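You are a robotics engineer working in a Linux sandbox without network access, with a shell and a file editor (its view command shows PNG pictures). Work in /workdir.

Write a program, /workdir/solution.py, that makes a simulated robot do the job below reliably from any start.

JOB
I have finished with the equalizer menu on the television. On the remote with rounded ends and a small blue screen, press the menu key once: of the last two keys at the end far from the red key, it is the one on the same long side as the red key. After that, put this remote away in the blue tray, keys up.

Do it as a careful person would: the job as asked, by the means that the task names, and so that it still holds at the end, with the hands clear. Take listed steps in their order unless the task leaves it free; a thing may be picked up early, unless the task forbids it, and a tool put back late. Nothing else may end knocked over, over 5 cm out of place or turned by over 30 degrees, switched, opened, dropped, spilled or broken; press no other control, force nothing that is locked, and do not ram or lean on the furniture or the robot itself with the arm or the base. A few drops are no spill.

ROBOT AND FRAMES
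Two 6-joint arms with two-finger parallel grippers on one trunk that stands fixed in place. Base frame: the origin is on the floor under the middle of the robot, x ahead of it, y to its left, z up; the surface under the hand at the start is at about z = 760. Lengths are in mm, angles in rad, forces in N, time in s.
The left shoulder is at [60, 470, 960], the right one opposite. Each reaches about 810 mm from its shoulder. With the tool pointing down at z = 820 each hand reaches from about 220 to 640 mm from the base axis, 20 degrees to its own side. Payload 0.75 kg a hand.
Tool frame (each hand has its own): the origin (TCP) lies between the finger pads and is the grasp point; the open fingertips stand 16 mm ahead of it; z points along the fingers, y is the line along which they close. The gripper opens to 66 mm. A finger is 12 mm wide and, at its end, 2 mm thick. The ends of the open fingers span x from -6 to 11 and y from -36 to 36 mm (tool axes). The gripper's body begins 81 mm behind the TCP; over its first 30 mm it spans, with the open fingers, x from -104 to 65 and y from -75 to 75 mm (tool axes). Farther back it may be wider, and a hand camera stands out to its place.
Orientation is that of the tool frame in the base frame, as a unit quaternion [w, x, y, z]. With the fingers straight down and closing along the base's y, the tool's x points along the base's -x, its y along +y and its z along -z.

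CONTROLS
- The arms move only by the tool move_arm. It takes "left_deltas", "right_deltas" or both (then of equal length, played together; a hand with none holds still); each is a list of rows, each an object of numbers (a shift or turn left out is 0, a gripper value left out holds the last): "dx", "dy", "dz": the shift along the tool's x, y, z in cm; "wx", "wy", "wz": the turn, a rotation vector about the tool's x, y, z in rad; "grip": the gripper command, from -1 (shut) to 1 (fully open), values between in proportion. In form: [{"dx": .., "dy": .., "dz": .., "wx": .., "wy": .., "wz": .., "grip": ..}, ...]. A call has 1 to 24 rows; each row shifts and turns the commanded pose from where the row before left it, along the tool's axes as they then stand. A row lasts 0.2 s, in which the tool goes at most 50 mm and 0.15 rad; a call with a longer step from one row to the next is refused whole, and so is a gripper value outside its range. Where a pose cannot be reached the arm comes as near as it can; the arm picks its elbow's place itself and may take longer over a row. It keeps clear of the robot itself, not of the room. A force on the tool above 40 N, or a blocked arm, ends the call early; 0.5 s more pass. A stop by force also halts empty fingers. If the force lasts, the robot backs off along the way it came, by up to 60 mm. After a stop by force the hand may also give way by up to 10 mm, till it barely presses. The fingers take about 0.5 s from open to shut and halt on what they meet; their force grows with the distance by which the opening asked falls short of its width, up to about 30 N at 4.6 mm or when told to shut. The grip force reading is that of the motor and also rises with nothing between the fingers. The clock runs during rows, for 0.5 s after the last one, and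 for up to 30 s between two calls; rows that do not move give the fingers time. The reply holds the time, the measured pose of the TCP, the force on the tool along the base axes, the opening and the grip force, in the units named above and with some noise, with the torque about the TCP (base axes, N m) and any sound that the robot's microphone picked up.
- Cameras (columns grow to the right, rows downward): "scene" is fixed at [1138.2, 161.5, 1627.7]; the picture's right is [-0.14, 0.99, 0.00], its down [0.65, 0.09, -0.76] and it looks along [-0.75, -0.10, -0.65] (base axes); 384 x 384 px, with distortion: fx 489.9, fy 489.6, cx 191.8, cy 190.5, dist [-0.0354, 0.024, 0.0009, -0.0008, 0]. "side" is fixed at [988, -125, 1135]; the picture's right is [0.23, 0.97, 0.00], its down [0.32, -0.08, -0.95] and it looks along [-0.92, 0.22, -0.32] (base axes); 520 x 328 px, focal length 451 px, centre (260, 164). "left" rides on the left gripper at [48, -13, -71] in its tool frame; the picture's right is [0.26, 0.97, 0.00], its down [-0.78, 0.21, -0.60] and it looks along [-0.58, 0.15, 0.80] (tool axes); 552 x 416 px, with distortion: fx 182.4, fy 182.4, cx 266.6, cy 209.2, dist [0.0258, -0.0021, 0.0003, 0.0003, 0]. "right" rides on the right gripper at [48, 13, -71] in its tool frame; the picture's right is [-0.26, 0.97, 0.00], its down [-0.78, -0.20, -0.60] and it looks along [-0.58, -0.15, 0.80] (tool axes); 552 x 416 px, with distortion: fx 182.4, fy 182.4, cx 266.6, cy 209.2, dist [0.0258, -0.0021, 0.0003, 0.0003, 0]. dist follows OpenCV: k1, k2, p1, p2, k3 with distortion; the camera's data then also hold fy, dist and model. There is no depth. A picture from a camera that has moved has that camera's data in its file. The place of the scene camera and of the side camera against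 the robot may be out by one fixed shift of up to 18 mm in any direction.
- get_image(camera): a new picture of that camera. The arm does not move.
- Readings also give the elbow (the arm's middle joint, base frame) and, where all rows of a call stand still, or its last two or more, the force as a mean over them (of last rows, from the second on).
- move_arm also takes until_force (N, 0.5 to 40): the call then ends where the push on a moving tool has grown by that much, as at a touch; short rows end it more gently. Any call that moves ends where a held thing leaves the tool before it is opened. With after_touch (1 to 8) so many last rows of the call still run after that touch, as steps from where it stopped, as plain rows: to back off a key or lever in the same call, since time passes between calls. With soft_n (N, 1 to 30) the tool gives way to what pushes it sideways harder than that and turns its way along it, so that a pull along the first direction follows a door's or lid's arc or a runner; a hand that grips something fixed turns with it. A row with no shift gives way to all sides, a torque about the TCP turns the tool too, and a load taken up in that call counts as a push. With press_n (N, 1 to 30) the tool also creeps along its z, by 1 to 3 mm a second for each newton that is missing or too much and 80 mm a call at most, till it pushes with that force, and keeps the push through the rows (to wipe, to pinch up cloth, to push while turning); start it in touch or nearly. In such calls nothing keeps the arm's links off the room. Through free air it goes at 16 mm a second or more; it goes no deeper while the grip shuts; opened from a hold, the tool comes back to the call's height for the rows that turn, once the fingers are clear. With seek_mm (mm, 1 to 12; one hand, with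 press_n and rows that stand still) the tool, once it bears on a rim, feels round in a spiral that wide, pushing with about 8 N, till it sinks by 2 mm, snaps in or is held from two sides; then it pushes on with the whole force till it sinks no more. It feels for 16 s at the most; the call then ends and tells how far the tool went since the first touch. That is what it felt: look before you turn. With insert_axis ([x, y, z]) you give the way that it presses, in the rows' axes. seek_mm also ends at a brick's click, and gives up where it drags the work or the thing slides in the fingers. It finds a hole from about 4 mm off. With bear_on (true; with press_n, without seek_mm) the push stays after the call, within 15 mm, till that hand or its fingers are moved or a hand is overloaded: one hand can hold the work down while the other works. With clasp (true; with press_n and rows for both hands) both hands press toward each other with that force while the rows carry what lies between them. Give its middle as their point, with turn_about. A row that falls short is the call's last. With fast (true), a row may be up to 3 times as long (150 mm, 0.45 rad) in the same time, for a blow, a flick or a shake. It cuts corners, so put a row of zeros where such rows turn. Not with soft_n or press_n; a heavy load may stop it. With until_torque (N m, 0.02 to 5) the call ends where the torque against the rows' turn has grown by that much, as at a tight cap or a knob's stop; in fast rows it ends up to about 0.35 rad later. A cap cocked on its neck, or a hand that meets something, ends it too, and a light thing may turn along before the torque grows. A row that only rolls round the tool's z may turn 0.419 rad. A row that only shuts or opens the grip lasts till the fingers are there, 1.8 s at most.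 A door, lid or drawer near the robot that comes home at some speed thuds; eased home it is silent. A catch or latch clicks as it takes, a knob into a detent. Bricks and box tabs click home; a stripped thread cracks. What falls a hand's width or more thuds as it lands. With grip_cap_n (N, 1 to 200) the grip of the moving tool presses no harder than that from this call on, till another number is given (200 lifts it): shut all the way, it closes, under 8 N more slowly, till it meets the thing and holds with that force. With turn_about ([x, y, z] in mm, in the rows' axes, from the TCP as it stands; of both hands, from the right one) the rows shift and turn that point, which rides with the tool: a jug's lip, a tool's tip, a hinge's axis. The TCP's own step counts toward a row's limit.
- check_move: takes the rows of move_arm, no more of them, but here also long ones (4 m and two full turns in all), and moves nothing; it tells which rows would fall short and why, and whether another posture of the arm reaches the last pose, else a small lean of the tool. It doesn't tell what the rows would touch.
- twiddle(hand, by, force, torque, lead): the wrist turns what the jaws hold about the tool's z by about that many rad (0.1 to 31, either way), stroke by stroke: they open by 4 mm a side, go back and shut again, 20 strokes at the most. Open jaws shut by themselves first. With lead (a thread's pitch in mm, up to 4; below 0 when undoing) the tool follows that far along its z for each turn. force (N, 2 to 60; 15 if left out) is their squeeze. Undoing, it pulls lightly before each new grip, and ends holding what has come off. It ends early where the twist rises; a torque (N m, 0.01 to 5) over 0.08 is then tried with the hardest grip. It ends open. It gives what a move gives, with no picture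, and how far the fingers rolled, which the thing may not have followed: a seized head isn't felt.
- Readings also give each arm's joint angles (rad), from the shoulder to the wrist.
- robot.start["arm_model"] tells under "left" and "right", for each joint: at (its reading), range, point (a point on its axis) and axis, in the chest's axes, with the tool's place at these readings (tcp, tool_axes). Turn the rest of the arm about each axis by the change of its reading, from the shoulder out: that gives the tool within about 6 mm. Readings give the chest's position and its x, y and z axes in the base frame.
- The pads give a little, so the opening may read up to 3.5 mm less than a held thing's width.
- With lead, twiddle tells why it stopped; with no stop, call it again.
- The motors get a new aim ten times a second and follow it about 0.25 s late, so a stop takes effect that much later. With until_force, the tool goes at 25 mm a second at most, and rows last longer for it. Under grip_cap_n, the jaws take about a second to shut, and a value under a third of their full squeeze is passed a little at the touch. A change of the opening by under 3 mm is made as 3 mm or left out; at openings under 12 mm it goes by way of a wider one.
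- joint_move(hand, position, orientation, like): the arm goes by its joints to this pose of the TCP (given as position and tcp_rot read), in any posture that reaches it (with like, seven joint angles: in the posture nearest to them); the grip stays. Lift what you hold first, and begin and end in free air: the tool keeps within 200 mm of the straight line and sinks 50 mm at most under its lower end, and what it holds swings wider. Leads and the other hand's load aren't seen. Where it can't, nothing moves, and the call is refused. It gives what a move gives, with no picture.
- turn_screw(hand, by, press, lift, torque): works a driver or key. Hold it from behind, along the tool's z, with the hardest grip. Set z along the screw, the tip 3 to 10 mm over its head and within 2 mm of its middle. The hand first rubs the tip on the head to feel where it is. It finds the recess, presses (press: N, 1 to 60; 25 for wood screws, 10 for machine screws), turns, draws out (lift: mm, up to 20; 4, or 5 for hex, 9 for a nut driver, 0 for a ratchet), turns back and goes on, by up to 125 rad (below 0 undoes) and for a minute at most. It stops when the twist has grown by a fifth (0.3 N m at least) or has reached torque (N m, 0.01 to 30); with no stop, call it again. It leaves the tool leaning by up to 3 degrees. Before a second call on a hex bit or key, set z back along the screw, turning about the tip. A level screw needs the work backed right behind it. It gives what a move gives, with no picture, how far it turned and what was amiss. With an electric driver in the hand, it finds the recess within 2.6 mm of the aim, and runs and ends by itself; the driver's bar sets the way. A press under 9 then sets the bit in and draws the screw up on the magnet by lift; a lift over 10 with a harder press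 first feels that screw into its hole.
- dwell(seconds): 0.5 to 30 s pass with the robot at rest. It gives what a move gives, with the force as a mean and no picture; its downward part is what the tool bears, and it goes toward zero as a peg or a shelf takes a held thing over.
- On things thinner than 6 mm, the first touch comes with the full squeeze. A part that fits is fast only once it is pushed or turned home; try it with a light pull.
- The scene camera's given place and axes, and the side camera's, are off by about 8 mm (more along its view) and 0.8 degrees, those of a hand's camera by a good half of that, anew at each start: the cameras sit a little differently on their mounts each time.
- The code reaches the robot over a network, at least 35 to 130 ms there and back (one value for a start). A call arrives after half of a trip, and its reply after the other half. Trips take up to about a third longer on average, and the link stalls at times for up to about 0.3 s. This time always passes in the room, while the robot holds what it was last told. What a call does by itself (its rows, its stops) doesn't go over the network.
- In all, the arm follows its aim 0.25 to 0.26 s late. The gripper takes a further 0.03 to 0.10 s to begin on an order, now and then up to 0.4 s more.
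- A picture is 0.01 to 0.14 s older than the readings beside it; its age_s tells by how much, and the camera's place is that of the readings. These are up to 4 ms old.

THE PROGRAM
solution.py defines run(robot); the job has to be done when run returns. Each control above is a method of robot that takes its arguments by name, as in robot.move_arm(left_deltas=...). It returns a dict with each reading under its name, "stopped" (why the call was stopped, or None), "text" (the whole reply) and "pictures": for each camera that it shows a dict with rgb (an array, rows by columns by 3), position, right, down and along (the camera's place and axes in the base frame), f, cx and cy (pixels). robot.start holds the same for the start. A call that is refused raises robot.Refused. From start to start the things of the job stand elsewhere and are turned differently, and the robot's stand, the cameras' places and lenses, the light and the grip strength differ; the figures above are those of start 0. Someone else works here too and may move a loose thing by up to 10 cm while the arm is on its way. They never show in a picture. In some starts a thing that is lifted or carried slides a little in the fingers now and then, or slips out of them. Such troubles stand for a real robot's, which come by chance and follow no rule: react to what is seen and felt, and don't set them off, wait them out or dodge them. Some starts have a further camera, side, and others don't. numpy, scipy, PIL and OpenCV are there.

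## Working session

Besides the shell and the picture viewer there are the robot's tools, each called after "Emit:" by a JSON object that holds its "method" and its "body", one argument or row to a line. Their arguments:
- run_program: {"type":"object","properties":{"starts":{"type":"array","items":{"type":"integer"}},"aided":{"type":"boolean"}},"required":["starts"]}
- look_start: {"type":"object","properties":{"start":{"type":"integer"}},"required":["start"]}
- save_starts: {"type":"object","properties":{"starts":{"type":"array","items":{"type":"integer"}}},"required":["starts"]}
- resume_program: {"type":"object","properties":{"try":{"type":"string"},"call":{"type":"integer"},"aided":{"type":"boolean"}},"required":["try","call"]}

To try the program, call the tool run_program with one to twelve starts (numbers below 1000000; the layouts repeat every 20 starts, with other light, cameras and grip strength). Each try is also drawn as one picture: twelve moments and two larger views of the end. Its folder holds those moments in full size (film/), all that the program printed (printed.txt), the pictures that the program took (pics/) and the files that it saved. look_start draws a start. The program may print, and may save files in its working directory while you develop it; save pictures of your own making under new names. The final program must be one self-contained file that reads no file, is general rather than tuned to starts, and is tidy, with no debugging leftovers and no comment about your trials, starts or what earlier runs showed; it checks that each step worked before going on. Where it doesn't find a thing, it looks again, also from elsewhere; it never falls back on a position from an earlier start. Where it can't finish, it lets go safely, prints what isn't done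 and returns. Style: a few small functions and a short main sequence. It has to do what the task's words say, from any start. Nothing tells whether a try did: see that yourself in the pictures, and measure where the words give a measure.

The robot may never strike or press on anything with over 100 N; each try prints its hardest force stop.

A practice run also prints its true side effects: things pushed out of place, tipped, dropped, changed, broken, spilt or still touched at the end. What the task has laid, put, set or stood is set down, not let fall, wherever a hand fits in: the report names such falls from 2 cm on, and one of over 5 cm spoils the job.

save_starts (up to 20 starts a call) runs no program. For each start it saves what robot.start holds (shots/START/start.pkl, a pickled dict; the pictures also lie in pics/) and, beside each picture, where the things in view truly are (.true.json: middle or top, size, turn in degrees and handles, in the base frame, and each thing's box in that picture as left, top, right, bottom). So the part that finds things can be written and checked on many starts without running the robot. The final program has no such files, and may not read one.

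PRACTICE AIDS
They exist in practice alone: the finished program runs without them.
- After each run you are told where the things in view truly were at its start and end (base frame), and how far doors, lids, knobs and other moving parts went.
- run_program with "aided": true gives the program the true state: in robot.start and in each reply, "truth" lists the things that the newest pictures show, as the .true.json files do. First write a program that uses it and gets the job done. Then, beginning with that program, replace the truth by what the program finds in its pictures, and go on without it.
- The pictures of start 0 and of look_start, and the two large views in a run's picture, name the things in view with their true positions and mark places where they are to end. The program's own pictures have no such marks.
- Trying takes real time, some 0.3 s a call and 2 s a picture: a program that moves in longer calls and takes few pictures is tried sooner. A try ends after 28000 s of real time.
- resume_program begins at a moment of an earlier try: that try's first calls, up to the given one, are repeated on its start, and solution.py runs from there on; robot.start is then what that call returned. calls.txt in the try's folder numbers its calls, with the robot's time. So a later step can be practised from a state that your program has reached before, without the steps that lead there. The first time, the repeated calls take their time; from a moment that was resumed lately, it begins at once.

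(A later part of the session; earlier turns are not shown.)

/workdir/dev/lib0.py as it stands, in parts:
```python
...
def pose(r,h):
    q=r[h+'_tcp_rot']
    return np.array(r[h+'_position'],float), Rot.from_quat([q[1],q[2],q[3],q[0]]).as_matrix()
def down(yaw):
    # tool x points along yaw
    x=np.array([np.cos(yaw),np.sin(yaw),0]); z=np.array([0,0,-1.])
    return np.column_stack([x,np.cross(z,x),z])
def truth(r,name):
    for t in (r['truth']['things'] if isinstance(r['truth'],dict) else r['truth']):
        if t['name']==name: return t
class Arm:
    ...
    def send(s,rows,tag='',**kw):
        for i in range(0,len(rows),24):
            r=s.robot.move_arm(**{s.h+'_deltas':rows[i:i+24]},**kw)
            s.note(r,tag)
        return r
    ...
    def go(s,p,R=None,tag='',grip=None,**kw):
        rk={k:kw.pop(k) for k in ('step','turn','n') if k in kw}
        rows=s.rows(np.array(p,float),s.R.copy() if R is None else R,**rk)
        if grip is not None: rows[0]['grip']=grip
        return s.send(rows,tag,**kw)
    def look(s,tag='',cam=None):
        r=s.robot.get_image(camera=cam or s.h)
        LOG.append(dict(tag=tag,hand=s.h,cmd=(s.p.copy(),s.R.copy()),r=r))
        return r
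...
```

Emit:
{"method": "run_program", "body": {
  "starts": [0],
  "aided": true
}}

```text
start 0: the program ran to its end; ended at 23 s after 28 calls; force stops 0; side effects: none; picture: runs/002_start0/film.png
truly, at the start (base frame, mm): universal remote menu key middle [391.0, -126.0, 779.0], slid to -0.0 (shut 0.0, open 1.0); universal remote middle [418.0, -67.0, 769.0], turned -13.0 degrees; blue parts tray top [380.0, 180.0, 764.0], turned 0.0 degrees; parts tray middle [380.0, 180.0, 785.0], turned 0.0 degrees; universal remote power key middle [422.0, 6.0, 779.0], slid to -0.0 (shut 0.0, open 1.0); universal remote source key middle [447.0, 0.0, 779.0], slid to -0.0 (shut 0.0, open 1.0); universal remote aspect key middle [401.0, -75.0, 779.0], slid to -0.0 (shut 0.0, open 1.0); universal remote up key middle [415.0, -79.0, 779.0], slid to -0.0 (shut 0.0, open 1.0); universal remote quieter key middle [393.0, -106.0, 779.0], slid to -0.0 (shut 0.0, open 1.0); universal remote left key middle [397.0, -91.0, 779.0], slid to -0.0 (shut 0.0, open 1.0); universal remote mute key middle [416.0, -132.0, 779.0], slid to -0.0 (shut 0.0, open 1.0); universal remote down key middle [408.0, -110.0, 779.0], slid to -0.0 (shut 0.0, open 1.0); universal remote av key middle [430.0, -82.0, 779.0], slid to -0.0 (shut 0.0, open 1.0); universal remote louder key middle [422.0, -113.0, 779.0], slid to -0.0 (shut 0.0, open 1.0); universal remote right key middle [426.0, -98.0, 779.0], slid to -0.0 (shut 0.0, open 1.0); television plug middle [629.0, 76.0, 857.0], turned -78.0 degrees
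truly, at the end (base frame, mm): universal remote menu key middle [391.0, -126.0, 779.0], slid to -0.0 (shut 0.0, open 1.0); universal remote middle [418.0, -67.0, 769.0], turned -13.0 degrees; blue parts tray top [380.0, 180.0, 764.0], turned 0.0 degrees; universal remote quieter key middle [393.0, -106.0, 779.0], slid to -0.0 (shut 0.0, open 1.0); universal remote down key middle [408.0, -110.0, 779.0], slid to -0.0 (shut 0.0, open 1.0); universal remote mute key middle [416.0, -132.0, 779.0], slid to -0.0 (shut 0.0, open 1.0); universal remote left key middle [397.0, -91.0, 779.0], slid to -0.0 (shut 0.0, open 1.0); universal remote louder key middle [422.0, -113.0, 779.0], slid to -0.0 (shut 0.0, open 1.0); universal remote right key middle [426.0, -98.0, 779.0], slid to -0.0 (shut 0.0, open 1.0); universal remote aspect key middle [401.0, -75.0, 779.0], slid to -0.0 (shut 0.0, open 1.0); universal remote up key middle [415.0, -79.0, 779.0], slid to -0.0 (shut 0.0, open 1.0); universal remote av key middle [430.0, -82.0, 779.0], slid to -0.0 (shut 0.0, open 1.0); universal remote power key middle [422.0, 6.0, 779.0], slid to -0.0 (shut 0.0, open 1.0); universal remote source key middle [447.0, 0.0, 779.0], slid to -0.0 (shut 0.0, open 1.0); light pen plug middle [486.0, -249.0, 767.0], turned 0.0 degrees; parts tray middle [380.0, 180.0, 785.0], turned 0.0 degrees
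truly, parts that move: universal remote menu key slides from 0 (shut) to 1 (open) mm: -0 at the start, -0 to -0 on the way, -0 at the end; universal remote power key slides from 0 (shut) to 1 (open) mm: -0 at the start, -0 to -0 on the way, -0 at the end; universal remote source key slides from 0 (shut) to 1 (open) mm: -0 at the start, -0 to -0 on the way, -0 at the end; universal remote aspect key slides from 0 (shut) to 1 (open) mm: -0 at the start, -0 to -0 on the way, -0 at the end; universal remote up key slides from 0 (shut) to 1 (open) mm: -0 at the start, -0 to -0 on the way, -0 at the end; universal remote quieter key slides from 0 (shut) to 1 (open) mm: -0 at the start, -0 to -0 on the way, -0 at the end; universal remote left key slides from 0 (shut) to 1 (open) mm: -0 at the start, -0 to -0 on the way, -0 at the end; universal remote mute key slides from 0 (shut) to 1 (open) mm: -0 at the start, -0 to -0 on the way, -0 at the end
3.1 stop None []
k820 t 8.4 cmd [ 391. -126.  820.] err [2.6 3.  7.3] rot [ 0.7 -0.5  0.1] F [3.9, 3.5, 6.0] open 0.0 23.8 stop None []
small t 9.2 cmd [ 393. -126.  820.] err [0.7 1.9 5. ] rot [ 0.5 -0.4  0.1] F [-4.7, -5.0, 2.7] open 0.0 23.4 stop None []
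small t 9.9 cmd [ 395. -126.  820.] err [-1.3  1.5  2.2] rot [ 0.2 -0.3  0.1] F [-13.9, -12.2, 1.5] open 0.0 23.7 stop None []
small t 10.7 cmd [ 397. -126.  820.] err [-1.7  1.7  2.4] rot [ 0.2 -0.1  0.1] F [-13.6, -13.0, 0.4] open 0.0 23.2 stop None []
small t 11.5 cmd [ 395. -126.  820.] err [0.4 1.7 2.4] rot [ 0.2 -0.1  0.1] F [-4.3, -3.9, 1.1] open 0.0 23.5 stop None []
small t 12.2 cmd [ 393. -126.  820.] err [1.7 0.6 1.6] rot [ 0.1 -0.   0.1] F [6.2, 6.0, 2.3] open 0.0 23.2 stop None []
small t 13.0 cmd [ 391. -126.  820.] err [ 2.4 -0.1 -0.4] rot [0.  0.  0.1] F [8.9, 6.7, 1.1] open 0.0 23.7 stop None []
small t 13.7 cmd [ 391. -124.  820.] err [ 0.7 -1.3 -1. ] rot [-0.1  0.1  0.1] F [0.9, -0.7, 0.4] open 0.0 23.7 stop None []
small t 14.5 cmd [ 391. -122.  820.] err [-0.6 -2.2 -1. ] rot [-0.1  0.1  0.1] F [-5.2, -6.9, 0.7] open 0.0 23.2 stop None []
small t 15.2 cmd [ 391. -120.  820.] err [-1.  -3.2 -0.9] rot [-0.1  0.1  0.1] F [-9.1, -11.8, 0.7] open 0.0 23.4 stop None []
small t 16.0 cmd [ 391. -122.  820.] err [-0.9 -1.  -0.8] rot [0.  0.  0.1] F [-9.1, -9.6, 0.8] open 0.0 24.0 stop None []
small t 16.8 cmd [ 391. -124.  820.] err [-0.8  1.  -0.8] rot [0.  0.  0.1] F [2.6, 3.7, 2.1] open 0.0 24.0 stop None []
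small t 17.5 cmd [ 391. -126.  820.] err [-0.9  1.9 -1.3] rot [-0.1  0.1  0.1] F [7.2, 8.7, 1.7] open 0.0 23.4 stop None []
small t 18.3 cmd [ 391. -126.  822.] err [-0.9  1.7 -3.5] rot [-0.1  0.1  0.1] F [3.6, 3.9, -2.1] open 0.0 23.9 stop None []
small t 19.1 cmd [ 391. -126.  824.] err [-1.   1.6 -5.5] rot [-0.2  0.1  0.1] F [3.3, 4.0, -2.6] open 0.0 23.2 stop None []
small t 19.8 cmd [ 391. -126.  826.] err [-1.9  0.7 -7.5] rot [-0.3  0.4  0.1] F [4.1, 3.8, -4.3] open 0.0 23.2 stop None []
small t 20.6 cmd [ 391. -126.  824.] err [-1.9  0.7 -5.5] rot [-0.3  0.4  0.1] F [4.5, 6.7, -1.7] open 0.0 24.0 stop None []
small t 21.3 cmd [ 391. -126.  822.] err [-1.9  0.6 -3.5] rot [-0.3  0.4  0.1] F [6.6, 8.8, -0.6] open 0.0 23.0 stop None []
small t 22.1 cmd [ 391. -126.  820.] err [-1.2  1.1 -1.6] rot [-0.2  0.1  0.1] F [4.9, 5.8, 0.3] open 0.0 23.2 stop None []
up t 23.2 cmd [ 391. -126.  900.] err [ -3.1  -1.2 -15.5] rot [-1.2  1.3  0.1] F [-1.6, -1.6, -8.0] open 0.0 23.5 stop None []
```

```bash
cd /workdir; ls -R runs/002_start0 | head -60; head -90 runs/002_start0/printed.txt; cat runs/002_start0/calls.txt | head -12
```

```text
runs/002_start0:
calls.txt
film
film.png
log.pkl
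pics
printed.txt
solution.py

runs/002_start0/film:
00_0s.png
01_0s.png
02_6s.png
03_6s.png
04_11s.png
05_11s.png
06_17s.png
07_17s.png
08_22s.png
09_22s.png
10_23s.png
11_23s.png

runs/002_start0/pics:
000_left.json
000_left.png
000_right.json
000_right.png
000_scene.json
000_scene.png
000_side.json
000_side.png
002_right.json
002_right.png
['Refused', 'start']
above t 2.2 cmd [438. -67. 900.] err [-2.3  1.6  4.3] rot [-0.  -0.   0.8] F [-18.4, -19.5, -3.8] open 66.0 0.0 stop None []
t: 2.2
left_position: [337.5, 108.2, 998.6]
left_tcp_rot: [-0.004, 0.001, 1.0, 0.005]
left_contact_force: [-3.4, 4.1, -3.0]
left_wrist_torque: [-0.23, -0.22, 0.0]
left_opening: 66.0
left_grip_force: 0.0
left_joint angles: [0.916, 0.351, 0.0, 1.295, 0.0, 1.508, 0.915]
left_elbow: [157.1, 344.1, 1221.1]
right_position: [435.7, -65.4, 904.3]
right_tcp_rot: [0.0, 0.106, 0.994, 0.0]
right_contact_force: [-18.4, -19.5, -3.8]
right_wrist_torque: [0.24, -0.3, 0.02]
right_opening: 66.0
right_grip_force: 0.0
right_joint angles: [0.822, 0.78, 0.0, 0.881, 0.0, 1.48, 1.035]
right_elbow: [232.0, -284.1, 1130.9]
right joints allow a turn about the tool's z of: [1.92, -4.014]
chest position: [-0.1, -0.1, 959.9]
chest axes: [[1.0, 0.0, 0.0], [0.0, 1.0, 0.0], [0.0, 0.0, 1.0]]
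['stopped', 'text', 't', 'left_position', 'left_tcp_rot', 'left_contact_force', 'left_wrist_torque', 'left_opening', 'left_grip_force', 'left_joint angles', 'left_elbow', 'right_position', 'right_tcp_rot', 'right_contact_force', 'right_wrist_torque', 'right_opening', 'right_grip_force', 'right_joint angles', 'right_elbow', "right joints allow a turn about the tool's z of", 'chest position', 'chest axes', 'truth', 'pictures']
taken
['stopped', 'text', 'taken', 'truth', 'pictures']
dwell t 3.8 cmd [438. -67. 900.] err [-1.4  2.   4.1] rot [ 0.1 -0.1  0.7] F [-18.0, -17.7, -3.5] open 66.0 0.1 stop None []
t: 3.8
left_position: [337.5, 108.2, 998.7]
left_tcp_rot: [-0.004, 0.001, 1.0, 0.005]
left_contact_force: [-3.0, 3.0, -3.2]
left_mean force: [-3.25, 3.98, -2.41]
left_wrist_torque: [-0.22, -0.21, -0.01]
left_opening: 66.0
left_grip_force: 0.0
left_joint angles: [0.916, 0.351, 0.0, 1.295, 0.0, 1.508, 0.915]
left_elbow: [157.1, 344.1, 1221.1]
right_position: [436.6, -65.0, 904.1]
right_tcp_rot: [0.001, 0.107, 0.994, 0.001]
right_contact_force: [-18.0, -17.7, -3.5]
right_mean force: [-19.22, -19.71, -3.69]
right_wrist_torque: [0.23, -0.35, 0.02]
right_opening: 66.0
right_grip_force: 0.1
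right_joint angles: [0.822, 0.785, 0.0, 0.874, 0.0, 1.48, 1.035]
right_elbow: [233.0, -283.8, 1129.9]
chest position: [-0.1, -0.1, 959.9]
chest axes: [[1.0, 0.0, 0.0], [0.0, 1.0, 0.0], [0.0, 0.0, 1.0]]
half t 4.7 cmd [438. -67. 900.] err [-1.3  2.   4. ] rot [-0.1  0.   0.6] F [-18.7, -19.9, -4.0] open 33.0 0.2 stop None []
shut t 5.7 cmd [438. -67. 900.] err [-0.3  3.   3.7] rot [ 0.2 -0.1  0.4] F [6.2, 7.6, 5.6] open 0.0 23.3 stop None []
right hand would fall short: row 1 (row 1: joint 2, 3 at its end (1 is at the shoulder); short by 262.0 mm and 0.0 rad; no clear posture reaches the last pose from here)
k860 t 6.9 cmd [ 391. -126.  860.] err [ -0.9  -0.1 -12. ] rot [-1.   0.9  0.1] F [12.5, 14.8, -2.9] open 0.0 23.5 stop None []
k830 t 7.7 cmd [ 391. -126.  830.] err [2.5 2.4 7.6] rot [ 0.6 -0.5  0.1] F [3.0, 3.5, 6.0] open 0.0 23.1 stop None []
k820 t 8.4 cmd [ 391. -126.  820.] err [2.6 3.  7.3] rot [ 0.7 -0.5  0.1] F [3.9, 3.5, 6.0] open 0.0 23.8 stop None []
small t 9.2 cmd [ 393. -126.  820.] err [0.7 1.9 5. ] rot [ 0.5 -0.4  0.1] F [-4.7, -5.0, 2.7] open 0.0 23.4 stop None []
small t 9.9 cmd [ 395. -126.  820.] err [-1.3  1.5  2.2] rot [ 0.2 -0.3  0.1] F [-13.9, -12.2, 1.5] open 0.0 23.7 stop None []
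small t 10.7 cmd [ 397. -126.  820.] err [-1.7  1.7  2.4] rot [ 0.2 -0.1  0.1] F [-13.6, -13.0, 0.4] open 0.0 23.2 stop None []
small t 11.5 cmd [ 395. -126.  820.] err [0.4 1.7 2.4] rot [ 0.2 -0.1  0.1] F [-4.3, -3.9, 1.1] open 0.0 23.5 stop None []
small t 12.2 cmd [ 393. -126.  820.] err [1.7 0.6 1.6] rot [ 0.1 -0.   0.1] F [6.2, 6.0, 2.3] open 0.0 23.2 stop None []
small t 13.0 cmd [ 391. -126.  820.] err [ 2.4 -0.1 -0.4] rot [0.  0.  0.1] F [8.9, 6.7, 1.1] open 0.0 23.7 stop None []
small t 13.7 cmd [ 391. -124.  820.] err [ 0.7 -1.3 -1. ] rot [-0.1  0.1  0.1] F [0.9, -0.7, 0.4] open 0.0 23.7 stop None []
small t 14.5 cmd [ 391. -122.  820.] err [-0.6 -2.2 -1. ] rot [-0.1  0.1  0.1] F [-5.2, -6.9, 0.7] open 0.0 23.2 stop None []
small t 15.2 cmd [ 391. -120.  820.] err [-1.  -3.2 -0.9] rot [-0.1  0.1  0.1] F [-9.1, -11.8, 0.7] open 0.0 23.4 stop None []
small t 16.0 cmd [ 391. -122.  820.] err [-0.9 -1.  -0.8] rot [0.  0.  0.1] F [-9.1, -9.6, 0.8] open 0.0 24.0 stop None []
small t 16.8 cmd [ 391. -124.  820.] err [-0.8  1.  -0.8] rot [0.  0.  0.1] F [2.6, 3.7, 2.1] open 0.0 24.0 stop None []
small t 17.5 cmd [ 391. -126.  820.] err [-0.9  1.9 -1.3] rot [-0.1  0.1  0.1] F [7.2, 8.7, 1.7] open 0.0 23.4 stop None []
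small t 18.3 cmd [ 391. -126.  822.] err [-0.9  1.7 -3.5] rot [-0.1  0.1  0.1] F [3.6, 3.9, -2.1] open 0.0 23.9 stop None []
small t 19.1 cmd [ 391. -126.  824.] err [-1.   1.6 -5.5] rot [-0.2  0.1  0.1] F [3.3, 4.0, -2.6] open 0.0 23.2 stop None []
small t 19.8 cmd [ 391. -126.  826.] err [-1.9  0.7 -7.5] rot [-0.3  0.4  0.1] F [4.1, 3.8, -4.3] open 0.0 23.2 stop None []
small t 20.6 cmd [ 391. -126.  824.] err [-1.9  0.7 -5.5] rot [-0.3  0.4  0.1] F [4.5, 6.7, -1.7] open 0.0 24.0 stop None []
small t 21.3 cmd [ 391. -126.  822.] err [-1.9  0.6 -3.5] rot [-0.3  0.4  0.1] F [6.6, 8.8, -0.6] open 0.0 23.0 stop None []
small t 22.1 cmd [ 391. -126.  820.] err [-1.2  1.1 -1.6] rot [-0.2  0.1  0.1] F [4.9, 5.8, 0.3] open 0.0 23.2 stop None []
up t 23.2 cmd [ 391. -126.  900.] err [ -3.1  -1.2 -15.5] rot [-1.2  1.3  0.1] F [-1.6, -1.6, -8.0] open 0.0 23.5 stop None []
1 2.2 s move_arm
2 2.2 s get_image
3 3.8 s dwell
4 4.7 s move_arm
5 5.7 s move_arm
6 5.8 s check_move
7 6.9 s move_arm
8 7.7 s move_arm
9 8.4 s move_arm
10 9.2 s move_arm
11 9.9 s move_arm
12 10.7 s move_arm
```

View /workdir/runs/002_start0/film.png

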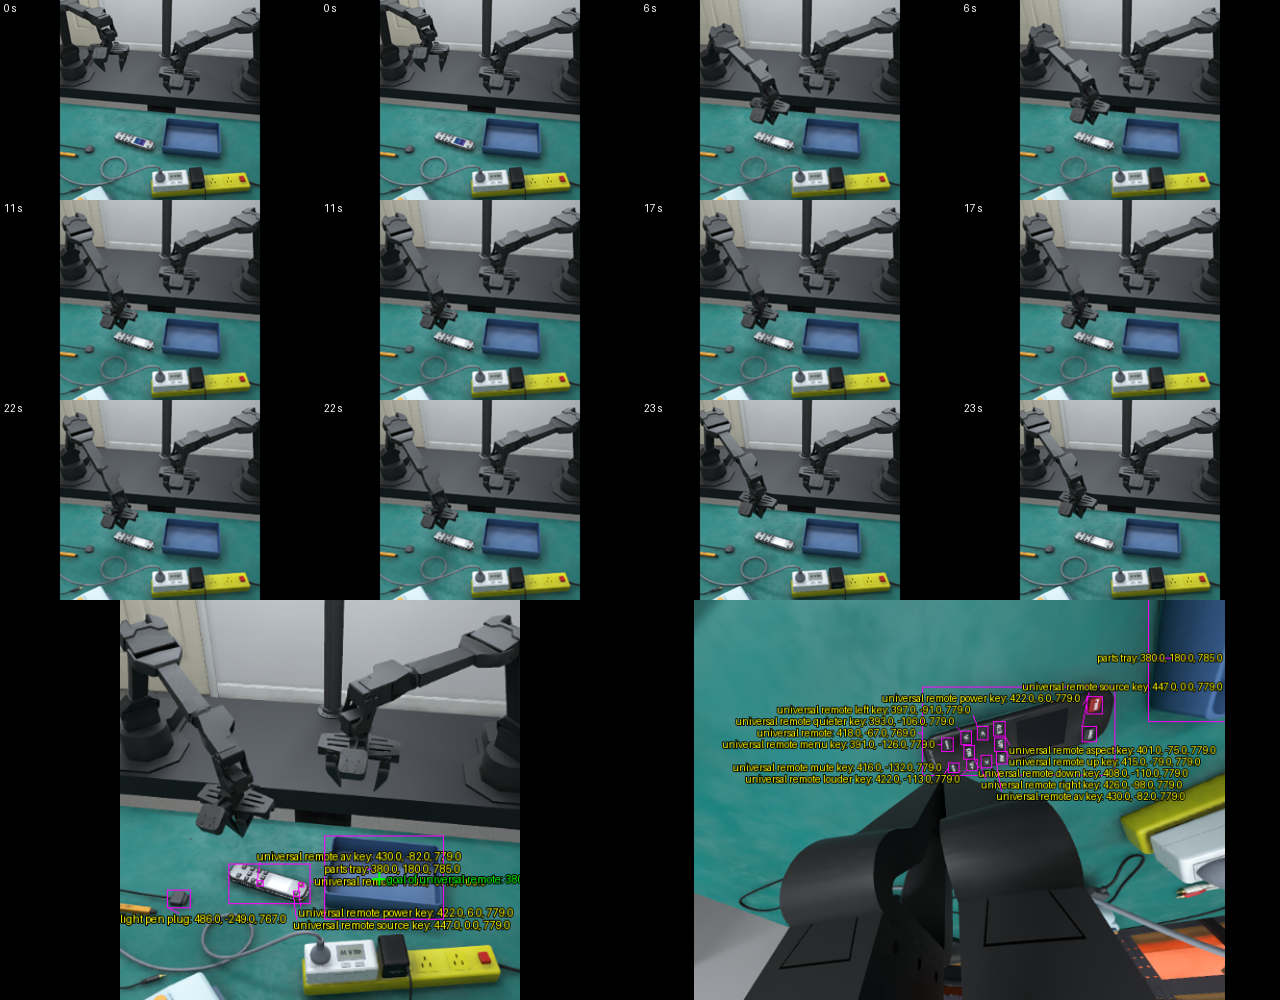

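View /workdir/runs/002_start0/pics/002_right.png

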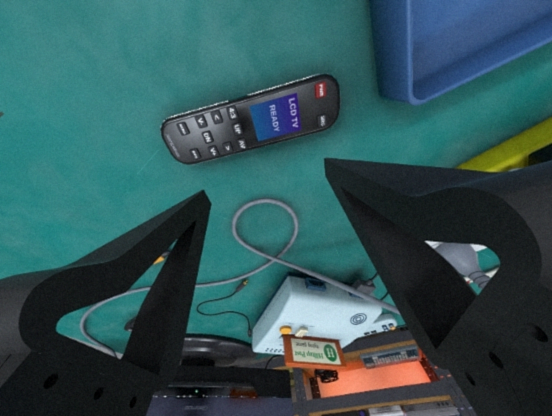

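```bash
cd /workdir && cat > dev/kin.py <<'E'
import numpy as np
from scipy.spatial.transform import Rotation as Rot
J=[0,1,3,4,5,6]
class Kin:
    def __init__(s,start,h):
        m=start['arm_model'][h]
        s.at=np.array(m['at'])[J];s.ax=np.array(m['axis'])[J];s.ax/=np.linalg.norm(s.ax,axis=1)[:,None]
        s.pt=np.array(m['point'])[J]+[0,0,960];s.tcp=np.array(m['tcp'])+[0,0,960]
        s.R=Rot.from_matrix(np.array(m['tool_axes']).T).as_matrix()
    def fk(s,q):
        R=np.eye(3);t=np.zeros(3);ax=[];pt=[]
        for a,p,d in zip(s.ax,s.pt,q-s.at):
            ax.append(R@a);pt.append(R@p+t)
            Q=Rot.from_rotvec(a*d).as_matrix()
            t=R@(p-Q@p)+t;R=R@Q
        p=R@s.tcp+t;ax=np.array(ax)
        return p,R@s.R,np.vstack([np.cross(ax,p-np.array(pt)).T,ax.T])
    def ik(s,p,R,q):
        q=np.array(q,float)
        for _ in range(30):
            p0,R0,Jm=s.fk(q)
            e=np.r_[p-p0,Rot.from_matrix(R@R0.T).as_rotvec()]
            q+=np.clip(np.linalg.solve(Jm,e),-.2,.2)
        return q
E
cat > dev/jerr.py <<'E'
import sys,pickle
sys.path.insert(0,'dev')
from kin import *
from lib0 import pose
np.set_printoptions(precision=1,suppress=True,linewidth=200)
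L=pickle.load(open(sys.argv[1]+'/log.pkl','rb'))
prev={}
for e in L[1:]:
    r=e['r'];h=e['hand']
    if h+'_position' not in r: continue
    k=Kin(L[0]['r'],h)
    qm=np.array(r[h+'_joint angles'])[J]
    p,R=pose(r,h)
    q=k.ik(p,R,qm);qc=k.ik(*e['cmd'],qm)
    Jm=k.fk(q)[2]
    tau=Jm.T@np.r_[np.array(r[h+'_contact_force'])/1000,r[h+'_wrist_torque']]
    print(f"{e['tag']:8s}",'fkerr',k.fk(qm)[0]-p,'dq',(q-prev.get(h,q))*1000,'lag',(q-qc)*1000,'tau',np.round(tau*10,1))
    prev[h]=q
E
python3 dev/jerr.py runs/002_start0
```

```text
above    fkerr [ 0.3 -0.1  0.3] dq [0. 0. 0. 0. 0. 0.] lag [ 5.  -4.2 -6.7 -0.  10.9 -9.4] tau [ 1.4 32.1 68.4 -0.2 49.7 -0.2]
dwell    fkerr [ 0.3  0.5 -0.2] dq [-0.6  1.9 -2.8 -0.4 -1.9  1.5] lag [ 4.5 -2.3 -9.5 -0.4  9.  -7.9] tau [ 6.4 29.4 63.6  1.2 46.3 -0.2]
half     fkerr [-0.1  0.3 -1. ] dq [ 0.2  5.  -8.9 -0.8  8.3  2.2] lag [  4.6   2.7 -18.3  -1.2  17.3  -5.7] tau [ 1.5 33.4 69.5 -0.1 50.5 -0.7]
shut     fkerr [-0.2  0.2  0.1] dq [-0.8  1.3 -1.3  2.  -6.   3. ] lag [  3.8   3.9 -19.6   0.8  11.3  -2.7] tau [  4.  -32.4 -34.7   0.3 -15.5  -0.5]
k860     fkerr [-0.1 -0.   0.1] dq [ -14.9 -216.8  587.9   -1.8 -342.3  -10.7] lag [  1.6  30.8 -10.   -1.1   3.6  -0.4] tau [  6.1  -4.6 -53.3   1.2 -35.5  -0.2]
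k830     fkerr [-0.3  0.1 -0.4] dq [ -2.3   5.3  29.3   2.3 -73.4  -3.4] lag [ -0.7 -10.6  -9.5   1.1   5.8  -3.7] tau [  1.7 -30.8 -28.   -0.8  -5.7  -0.4]
k820     fkerr [ 0. -0. -0.] dq [  0.2  17.5   7.4   1.4 -26.5  -0.6] lag [ -0.5 -10.1  -9.4   2.5   3.6  -4.2] tau [ -2.  -32.  -30.2  -1.1  -6.8   0.1]
small    fkerr [0.3 0.5 0.4] dq [-1.4  4.3  0.9 -1.  -0.8 -0.9] lag [ 1.1 -9.9 -1.   1.6 -0.7 -2.1] tau [-0.  -2.9 17.7 -1.3 14.4 -0.4]
small    fkerr [-0.1  0.5  0.1] dq [ 0.3  7.4 -2.9 -2.4  1.5  1.5] lag [ 4.4 -6.5  3.6 -0.8 -2.7  2.4] tau [ 7.3 14.2 56.7  1.8 32.8 -0. ]
small    fkerr [ 0.4 -0.3 -0.2] dq [-2.8  4.1 -8.3  1.8  5.5 -3.7] lag [ 4.6 -6.6  3.   1.  -0.8  1.6] tau [ 3.2 19.8 60.5  0.6 33.4  0.2]
small    fkerr [ 0.3 -0.3 -0.2] dq [-0.1  0.2 -0.4  0.   0.2 -0.1] lag [ 1.5 -2.3 -5.   1.   2.9 -1.5] tau [ 2.1  0.4 15.1  0.1  9.3 -0.3]
small    fkerr [ 0.3  0.1 -0.2] dq [-0.7 -0.8  4.5  0.4 -0.9 -0.9] lag [-2.2  1.1 -8.2  1.4  5.5 -5.4] tau [ -0.9 -19.3 -32.5  -0.7 -13.6  -0.4]
small    fkerr [-0.4  0.2 -0.5] dq [ 1.4  0.2  7.3 -1.4 -5.9  2.1] lag [-3.8  5.3 -8.4 -0.   3.  -6.2] tau [ -7.7 -16.9 -37.8  -3.7 -18.2  -0.6]
small    fkerr [-0.5  0.2 -0.4] dq [3.6 0.9 0.7 0.4 1.2 3.3] lag [-3.1  2.   0.1  0.4  0.7 -5.8] tau [-4.8 -0.5  0.1 -2.6  1.3 -0.6]
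small    fkerr [-0.3  0.1 -0.4] dq [ 3.5 -0.3  0.6  0.  -0.3  3.5] lag [-2.4 -2.5  8.5  0.4 -3.2 -5.1] tau [-4.5  7.8 27.5 -2.1 16.2 -0.3]
small    fkerr [-0.1  0.3 -0. ] dq [ 2.   1.1 -2.5  0.   1.4  2. ] lag [-3.2 -5.6 14.   0.4 -5.5 -6. ] tau [-6.8 16.9 49.8 -3.5 29.  -0.6]
small    fkerr [-0.2  0.1 -0.1] dq [ 0.3 -1.2  1.8 -0.4 -3.4  0.5] lag [-0.1 -2.6  7.8  0.  -5.3 -2.6] tau [ 0.4 14.3 44.1 -0.9 25.9 -0.5]
small    fkerr [-0.3  0.1 -0.1] dq [-0.2  0.2 -0.4 -0.   0.2 -0.2] lag [ 2.7  1.9 -0.4  0.  -1.5  0.2] tau [  3.1 -12.7 -17.5   1.   -5.2   0.1]
small    fkerr [ 0.2  0.1 -0.1] dq [-1.6 -0.   2.   0.4  0.8 -1.8] lag [ 4.   6.1 -6.2  0.4  2.9  1.2] tau [  3.7 -20.1 -40.2   1.2 -18.5   0.1]
small    fkerr [-0.1  0.1 -0.2] dq [-0.3 -0.1  0.9 -0.  -0.8 -0.3] lag [ 3.7  9.4 -3.9  0.4 -2.7  0.9] tau [  0.4   0.2 -15.7   0.1 -12.9  -0. ]
small    fkerr [-0.1  0.  -0.2] dq [ 0.5  0.5 -1.  -1.4  2.   1.2] lag [ 4.2 13.4 -3.5 -1.  -5.5  2.2] tau [  1.7   1.3 -15.4   0.3 -14.2   0.1]
small    fkerr [ 0.2  0.3 -0.2] dq [-0.8 -1.4  2.6  2.3  2.8 -1.9] lag [ 3.4 15.4  0.6  1.3 -7.6  0.2] tau [ -1.7   8.6 -12.7  -0.5 -15.2   0.1]
small    fkerr [ 0.2  0.3 -0.2] dq [0. 0. 0. 0. 0. 0.] lag [ 3.4 12.  -0.9  1.3 -2.7  0.3] tau [  6.4  -3.8 -24.4   1.9 -16.5   0.1]
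small    fkerr [ 0.2  0.4 -0.2] dq [-0.1 -0.2  0.4 -0.  -0.2 -0.1] lag [ 3.3  8.4 -1.9  1.3  2.   0.1] tau [  6.   -8.6 -33.1   2.2 -17.9   0.2]
small    fkerr [-0.1  0.4  0.3] dq [ 0.5  0.3 -0.2 -2.3 -4.1  1.6] lag [ 3.8  5.2 -3.5 -1.   2.6  1.8] tau [  2.2  -8.3 -23.7   0.8 -11.3  -0. ]
up       fkerr [0.6 0.  0.7] dq [ -1.4 -91.5 -81.9   2.3 200.2  -2.2] lag [ 2.4 29.   6.   1.4 -3.8 -0.6] tau [-0.5 36.2 25.4  0.2  0.6  0.7]
```

```bash
cd /workdir && cat > dev/exp2.py <<'E'
def main(robot):
    s=robot.start
    rem=truth(s,'universal remote');c=np.array(rem['centre']);yaw=np.radians(rem['yaw'])
    key=np.array(truth(s,'universal remote menu key')['centre'])
    h='right' if c[1]<30 else 'left'
    a=Arm(robot,h);o=Arm(robot,'left' if h=='right' else 'right')
    sg=1 if h=='right' else -1
    o.go([330,sg*max(330,sg*o.p[1]),1000],None,'park')
    o.look('oopen')
    o.send([{'grip':-1.0}],'shut');o.look('oshut')
    R=down(yaw+np.pi)
    a.go([key[0],key[1],920],R,'above');a.look('open920')
    a.send([{'grip':0.0}],'half');a.look('half920')
    a.send([{'grip':-0.7}],'narrow');a.look('narrow920')
    a.send([{'grip':-1.0}],'shut');a.look('shut920')
    for z in (870,840,820):
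        a.go([key[0],key[1],z],R,'k');r=a.look(f'shut{z}')
    a.go([c[0],c[1],900],R,'up',grip=1)
    a.look('scene','scene')
    R=down(yaw-np.pi/2) if h=='right' else down(yaw+np.pi/2)
    for z in (900,850,820):
        a.go([c[0],c[1],z],R,'g');r=a.look(f'grasp{z}')
    a.go([c[0],c[1],900],R,'up')
E
cat dev/lib0.py dev/exp2.py > solution.py
```

```text
(no output)
```

Emit:
{"method": "run_program", "body": {
  "starts": [0,2,4,6,13,17,18,19],
  "aided": true
}}

```text
start 0: the program ran to its end; ended at 19 s after 27 calls; force stops 0; side effects: none; picture: runs/003_start0/film.png
truly, at the start (base frame, mm): universal remote menu key middle [391.0, -126.0, 779.0], slid to -0.0 (shut 0.0, open 1.0); universal remote middle [418.0, -67.0, 769.0], turned -13.0 degrees; blue parts tray top [380.0, 180.0, 764.0], turned 0.0 degrees; parts tray middle [380.0, 180.0, 785.0], turned 0.0 degrees; universal remote power key middle [422.0, 6.0, 779.0], slid to -0.0 (shut 0.0, open 1.0); universal remote source key middle [447.0, 0.0, 779.0], slid to -0.0 (shut 0.0, open 1.0); universal remote aspect key middle [401.0, -75.0, 779.0], slid to -0.0 (shut 0.0, open 1.0); universal remote up key middle [415.0, -79.0, 779.0], slid to -0.0 (shut 0.0, open 1.0); universal remote quieter key middle [393.0, -106.0, 779.0], slid to -0.0 (shut 0.0, open 1.0); universal remote left key middle [397.0, -91.0, 779.0], slid to -0.0 (shut 0.0, open 1.0); universal remote mute key middle [416.0, -132.0, 779.0], slid to -0.0 (shut 0.0, open 1.0); universal remote down key middle [408.0, -110.0, 779.0], slid to -0.0 (shut 0.0, open 1.0); universal remote av key middle [430.0, -82.0, 779.0], slid to -0.0 (shut 0.0, open 1.0); universal remote louder key middle [422.0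, -113.0, 779.0], slid to -0.0 (shut 0.0, open 1.0); universal remote right key middle [426.0, -98.0, 779.0], slid to -0.0 (shut 0.0, open 1.0); television plug middle [629.0, 76.0, 857.0], turned -78.0 degrees
truly, at the end (base frame, mm): universal remote menu key middle [391.0, -126.0, 779.0], slid to -0.0 (shut 0.0, open 1.0); universal remote middle [418.0, -67.0, 769.0], turned -13.0 degrees; blue parts tray top [380.0, 180.0, 764.0], turned 0.0 degrees; universal remote up key middle [415.0, -79.0, 779.0], slid to -0.0 (shut 0.0, open 1.0); universal remote aspect key middle [401.0, -75.0, 779.0], slid to -0.0 (shut 0.0, open 1.0); universal remote av key middle [430.0, -82.0, 779.0], slid to -0.0 (shut 0.0, open 1.0); universal remote left key middle [397.0, -91.0, 779.0], slid to -0.0 (shut 0.0, open 1.0); universal remote right key middle [426.0, -98.0, 779.0], slid to -0.0 (shut 0.0, open 1.0); universal remote down key middle [408.0, -110.0, 779.0], slid to -0.0 (shut 0.0, open 1.0); universal remote quieter key middle [393.0, -106.0, 779.0], slid to -0.0 (shut 0.0, open 1.0); universal remote louder key middle [422.0, -113.0, 779.0], slid to -0.0 (shut 0.0, open 1.0); universal remote mute key middle [416.0, -132.0, 779.0], slid to -0.0 (shut 0.0, open 1.0); universal remote power key middle [422.0, 6.0, 779.0], slid to -0.0 (shut 0.0, open 1.0); universal remote source key middle [447.0, 0.0, 779.0], slid to -0.0 (shut 0.0, open 1.0); light pen plug middle [486.0, -249.0, 767.0], turned 0.0 degrees; television plug middle [629.0, 76.0, 857.0], turned -78.0 degrees
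truly, parts that move: universal remote menu key slides from 0 (shut) to 1 (open) mm: -0 at the start, -0 to -0 on the way, -0 at the end; universal remote power key slides from 0 (shut) to 1 (open) mm: -0 at the start, -0 to -0 on the way, -0 at the end; universal remote source key slides from 0 (shut) to 1 (open) mm: -0 at the start, -0 to -0 on the way, -0 at the end; universal remote aspect key slides from 0 (shut) to 1 (open) mm: -0 at the start, -0 to -0 on the way, -0 at the end; universal remote up key slides from 0 (shut) to 1 (open) mm: -0 at the start, -0 to -0 on the way, -0 at the end; universal remote quieter key slides from 0 (shut) to 1 (open) mm: -0 at the start, -0 to -0 on the way, -0 at the end; universal remote left key slides from 0 (shut) to 1 (open) mm: -0 at the start, -0 to -0 on the way, -0 at the end; universal remote mute key slides from 0 (shut) to 1 (open) mm: -0 at the start, -0 to -0 on the way, -0 at the end
park t 2.2 cmd [ 330.  330. 1000.] err [ 1.1 -1.2 -0.5] rot [ 0.   0.8 -0.1] F [11.9, -7.0, 3.6] open 66.0 0.2 stop None []
shut t 3.4 cmd [ 330.  330. 1000.] err [ 1.   0.1 -1.1] rot [-0.2  0.7  0. ] F [9.5, -4.4, 0.2] open 0.0 23.1 stop None []
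above t 5.2 cmd [ 391. -126.  920.] err [-2.5 -1.2  2.7] rot [-0.2  0.3  0.3] F [-12.5, -12.5, -0.7] open 66.0 0.0 stop None []
half t 6.2 cmd [ 391. -126.  920.] err [-1.4 -0.5  2.3] rot [-0.1  0.1  0.3] F [-13.0, -12.5, -1.4] open 33.0 0.0 stop None []
narrow t 7.2 cmd [ 391. -126.  920.] err [-1.1  0.1  2.3] rot [ 0.1 -0.   0.3] F [-7.6, -6.6, 0.0] open 10.0 0.1 stop None []
shut t 8.3 cmd [ 391. -126.  920.] err [-1.1  0.1  1.9] rot [-0.1  0.1  0.1] F [-13.1, -13.5, -2.1] open 0.0 23.6 stop None []
k t 9.3 cmd [ 391. -126.  870.] err [1.5 2.7 8.2] rot [ 0.3 -0.3  0.1] F [2.3, 3.7, 5.8] open 0.0 23.7 stop None []
k t 10.1 cmd [ 391. -126.  840.] err [2.8 3.9 5.9] rot [ 0.4 -0.4  0.1] F [2.4, 3.1, 4.5] open 0.0 24.1 stop None []
k t 10.9 cmd [ 391. -126.  820.] err [2.5 3.6 8.3] rot [ 0.4 -0.4  0.1] F [3.8, 2.7, 5.4] open 0.0 23.7 stop None []
up t 12.3 cmd [418. -67. 900.] err [ 0.2 -3.4  0.9] rot [ 0.1 -0.   0.1] F [-14.4, -18.5, -3.6] open 66.0 0.1 stop None []
g t 15.8 cmd [418. -67. 900.] err [1.7 0.1 1.7] rot [ 0.1 -0.1 -0.4] F [4.4, 3.8, 3.7] open 66.0 0.1 stop None []
g t 16.8 cmd [418. -67. 850.] err [2.6 1.2 5.7] rot [ 0.4 -0.5 -0.2] F [4.6, 3.9, 6.7] open 66.0 0.0 stop None []
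g t 17.6 cmd [418. -67. 820.] err [2.4 1.5 6. ] rot [ 0.4 -0.4 -0.2] F [4.1, 4.2, 5.0] open 66.0 0.0 stop None []
up t 18.8 cmd [418. -67. 900.] err [ -4.2  -3.3 -21. ] rot [-1.6  1.2 -0.1] F [-2.1, -2.9, -8.0] open 66.0 0.0 stop None []

start 2: the program ran to its end; ended at 19 s after 27 calls; force stops 0; side effects: none; picture: runs/003_start2/film.png
truly, at the start (base frame, mm): universal remote menu key middle [335.0, -108.0, 779.0], slid to -0.0 (shut 0.0, open 1.0); universal remote middle [383.0, -64.0, 769.0], turned -36.0 degrees; blue parts tray top [430.0, 180.0, 764.0], turned 0.0 degrees; universal remote mute key middle [356.0, -124.0, 779.0], slid to -0.0 (shut 0.0, open 1.0); universal remote down key middle [357.0, -100.0, 779.0], slid to -0.0 (shut 0.0, open 1.0); universal remote louder key middle [369.0, -108.0, 779.0], slid to -0.0 (shut 0.0, open 1.0); universal remote quieter key middle [345.0, -91.0, 779.0], slid to -0.0 (shut 0.0, open 1.0); universal remote right key middle [379.0, -95.0, 779.0], slid to -0.0 (shut 0.0, open 1.0); universal remote left key middle [354.0, -78.0, 779.0], slid to -0.0 (shut 0.0, open 1.0); universal remote up key middle [376.0, -74.0, 779.0], slid to -0.0 (shut 0.0, open 1.0); universal remote av key middle [388.0, -83.0, 779.0], slid to -0.0 (shut 0.0, open 1.0); universal remote aspect key middle [364.0, -65.0, 779.0], slid to -0.0 (shut 0.0, open 1.0); universal remote source key middle [436.0, -13.0, 779.0], slid to -0.0 (shut 0.0, open 1.0); universal remote power key middle [415.0, 2.0, 779.0], slid to -0.0 (shut 0.0, open 1.0); parts tray middle [430.0, 180.0, 785.0], turned 0.0 degrees; light pen plug middle [536.0, -249.0, 767.0], turned 0.0 degrees
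truly, at the end (base frame, mm): universal remote menu key middle [335.0, -108.0, 779.0], slid to -0.0 (shut 0.0, open 1.0); universal remote middle [383.0, -64.0, 769.0], turned -36.0 degrees; blue parts tray top [430.0, 180.0, 764.0], turned 0.0 degrees; universal remote up key middle [376.0, -74.0, 779.0], slid to -0.0 (shut 0.0, open 1.0); universal remote av key middle [388.0, -83.0, 779.0], slid to -0.0 (shut 0.0, open 1.0); universal remote aspect key middle [364.0, -65.0, 779.0], slid to -0.0 (shut 0.0, open 1.0); universal remote right key middle [379.0, -95.0, 779.0], slid to -0.0 (shut 0.0, open 1.0); universal remote left key middle [354.0, -78.0, 779.0], slid to -0.0 (shut 0.0, open 1.0); universal remote down key middle [357.0, -100.0, 779.0], slid to -0.0 (shut 0.0, open 1.0); universal remote louder key middle [369.0, -108.0, 779.0], slid to -0.0 (shut 0.0, open 1.0); universal remote quieter key middle [345.0, -91.0, 779.0], slid to -0.0 (shut 0.0, open 1.0); universal remote mute key middle [356.0, -124.0, 779.0], slid to -0.0 (shut 0.0, open 1.0); universal remote source key middle [436.0, -13.0, 779.0], slid to -0.0 (shut 0.0, open 1.0); universal remote power key middle [415.0, 2.0, 779.0], slid to -0.0 (shut 0.0, open 1.0); light pen plug middle [536.0, -249.0, 767.0], turned 0.0 degrees; parts tray middle [430.0, 180.0, 785.0], turned 0.0 degrees
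truly, parts that move: universal remote menu key slides from 0 (shut) to 1 (open) mm: -0 at the start, -0 to -0 on the way, -0 at the end; universal remote mute key slides from 0 (shut) to 1 (open) mm: -0 at the start, -0 to -0 on the way, -0 at the end; universal remote down key slides from 0 (shut) to 1 (open) mm: -0 at the start, -0 to -0 on the way, -0 at the end; universal remote louder key slides from 0 (shut) to 1 (open) mm: -0 at the start, -0 to -0 on the way, -0 at the end; universal remote quieter key slides from 0 (shut) to 1 (open) mm: -0 at the start, -0 to -0 on the way, -0 at the end; universal remote right key slides from 0 (shut) to 1 (open) mm: -0 at the start, -0 to -0 on the way, -0 at the end; universal remote left key slides from 0 (shut) to 1 (open) mm: -0 at the start, -0 to -0 on the way, -0 at the end; universal remote up key slides from 0 (shut) to 1 (open) mm: -0 at the start, -0 to -0 on the way, -0 at the end
park t 1.8 cmd [ 330.  330. 1000.] err [ 1.3 -2.3 -2.5] rot [ 0.1  0.7 -0.1] F [11.4, -6.4, 4.3] open 66.1 0.0 stop None []
shut t 3.0 cmd [ 330.  330. 1000.] err [ 1.2 -1.6 -2.9] rot [-0.   0.8 -0.1] F [8.0, -5.7, 0.7] open 0.0 21.0 stop None []
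above t 4.8 cmd [ 335. -108.  920.] err [ 1.4 -1.3  5.8] rot [ 0.3 -0.2  0.3] F [-3.5, -5.8, 3.5] open 66.1 0.0 stop None []
half t 5.8 cmd [ 335. -108.  920.] err [1.  0.1 4.6] rot [ 0.3 -0.5  0.1] F [-0.4, -1.0, 3.6] open 33.1 0.1 stop None []
narrow t 6.8 cmd [ 335. -108.  920.] err [0.5 0.5 4.5] rot [ 0.4 -0.3  0.1] F [-5.8, -5.2, 1.3] open 9.9 0.1 stop None []
shut t 7.7 cmd [ 335. -108.  920.] err [0.6 0.4 4.5] rot [ 0.4 -0.3  0.1] F [-6.1, -8.5, -0.9] open 0.0 20.7 stop None []
k t 8.8 cmd [ 335. -108.  870.] err [1.2 2.  6.8] rot [ 0.4 -0.4  0.1] F [1.8, 1.5, 5.7] open 0.0 20.0 stop None []
k t 9.7 cmd [ 335. -108.  840.] err [1.9 2.6 7.1] rot [ 0.4 -0.4  0.1] F [1.4, 2.1, 6.5] open 0.0 20.2 stop None []
k t 10.5 cmd [ 335. -108.  820.] err [1.7 2.3 7.3] rot [ 0.4 -0.4  0.1] F [1.9, 1.9, 5.3] open 0.0 20.1 stop None []
up t 12.0 cmd [383. -64. 900.] err [-2.4  0.2  2.4] rot [ 0.1 -0.1 -0. ] F [-12.6, -14.9, -1.9] open 65.7 0.2 stop None []
g t 15.4 cmd [383. -64. 900.] err [-0.2 -0.1  2.9] rot [ 0.2 -0.3 -0.6] F [-5.0, -7.3, 0.0] open 65.7 0.1 stop None []
g t 16.4 cmd [383. -64. 850.] err [0.9 1.4 8.1] rot [ 0.6 -0.6  0. ] F [1.8, 3.1, 5.2] open 65.7 0.1 stop None []
g t 17.3 cmd [383. -64. 820.] err [1.6 2.  7.8] rot [ 0.6 -0.6  0. ] F [1.3, 3.8, 4.9] open 65.7 0.1 stop None []
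up t 18.5 cmd [383. -64. 900.] err [ -2.2  -2.2 -17.7] rot [-1.4  1.1  0. ] F [-0.2, 1.0, -8.3] open 65.7 0.0 stop None []

start 4: the program ran to its end; ended at 20 s after 27 calls; force stops 0; side effects: none; picture: runs/003_start4/film.png
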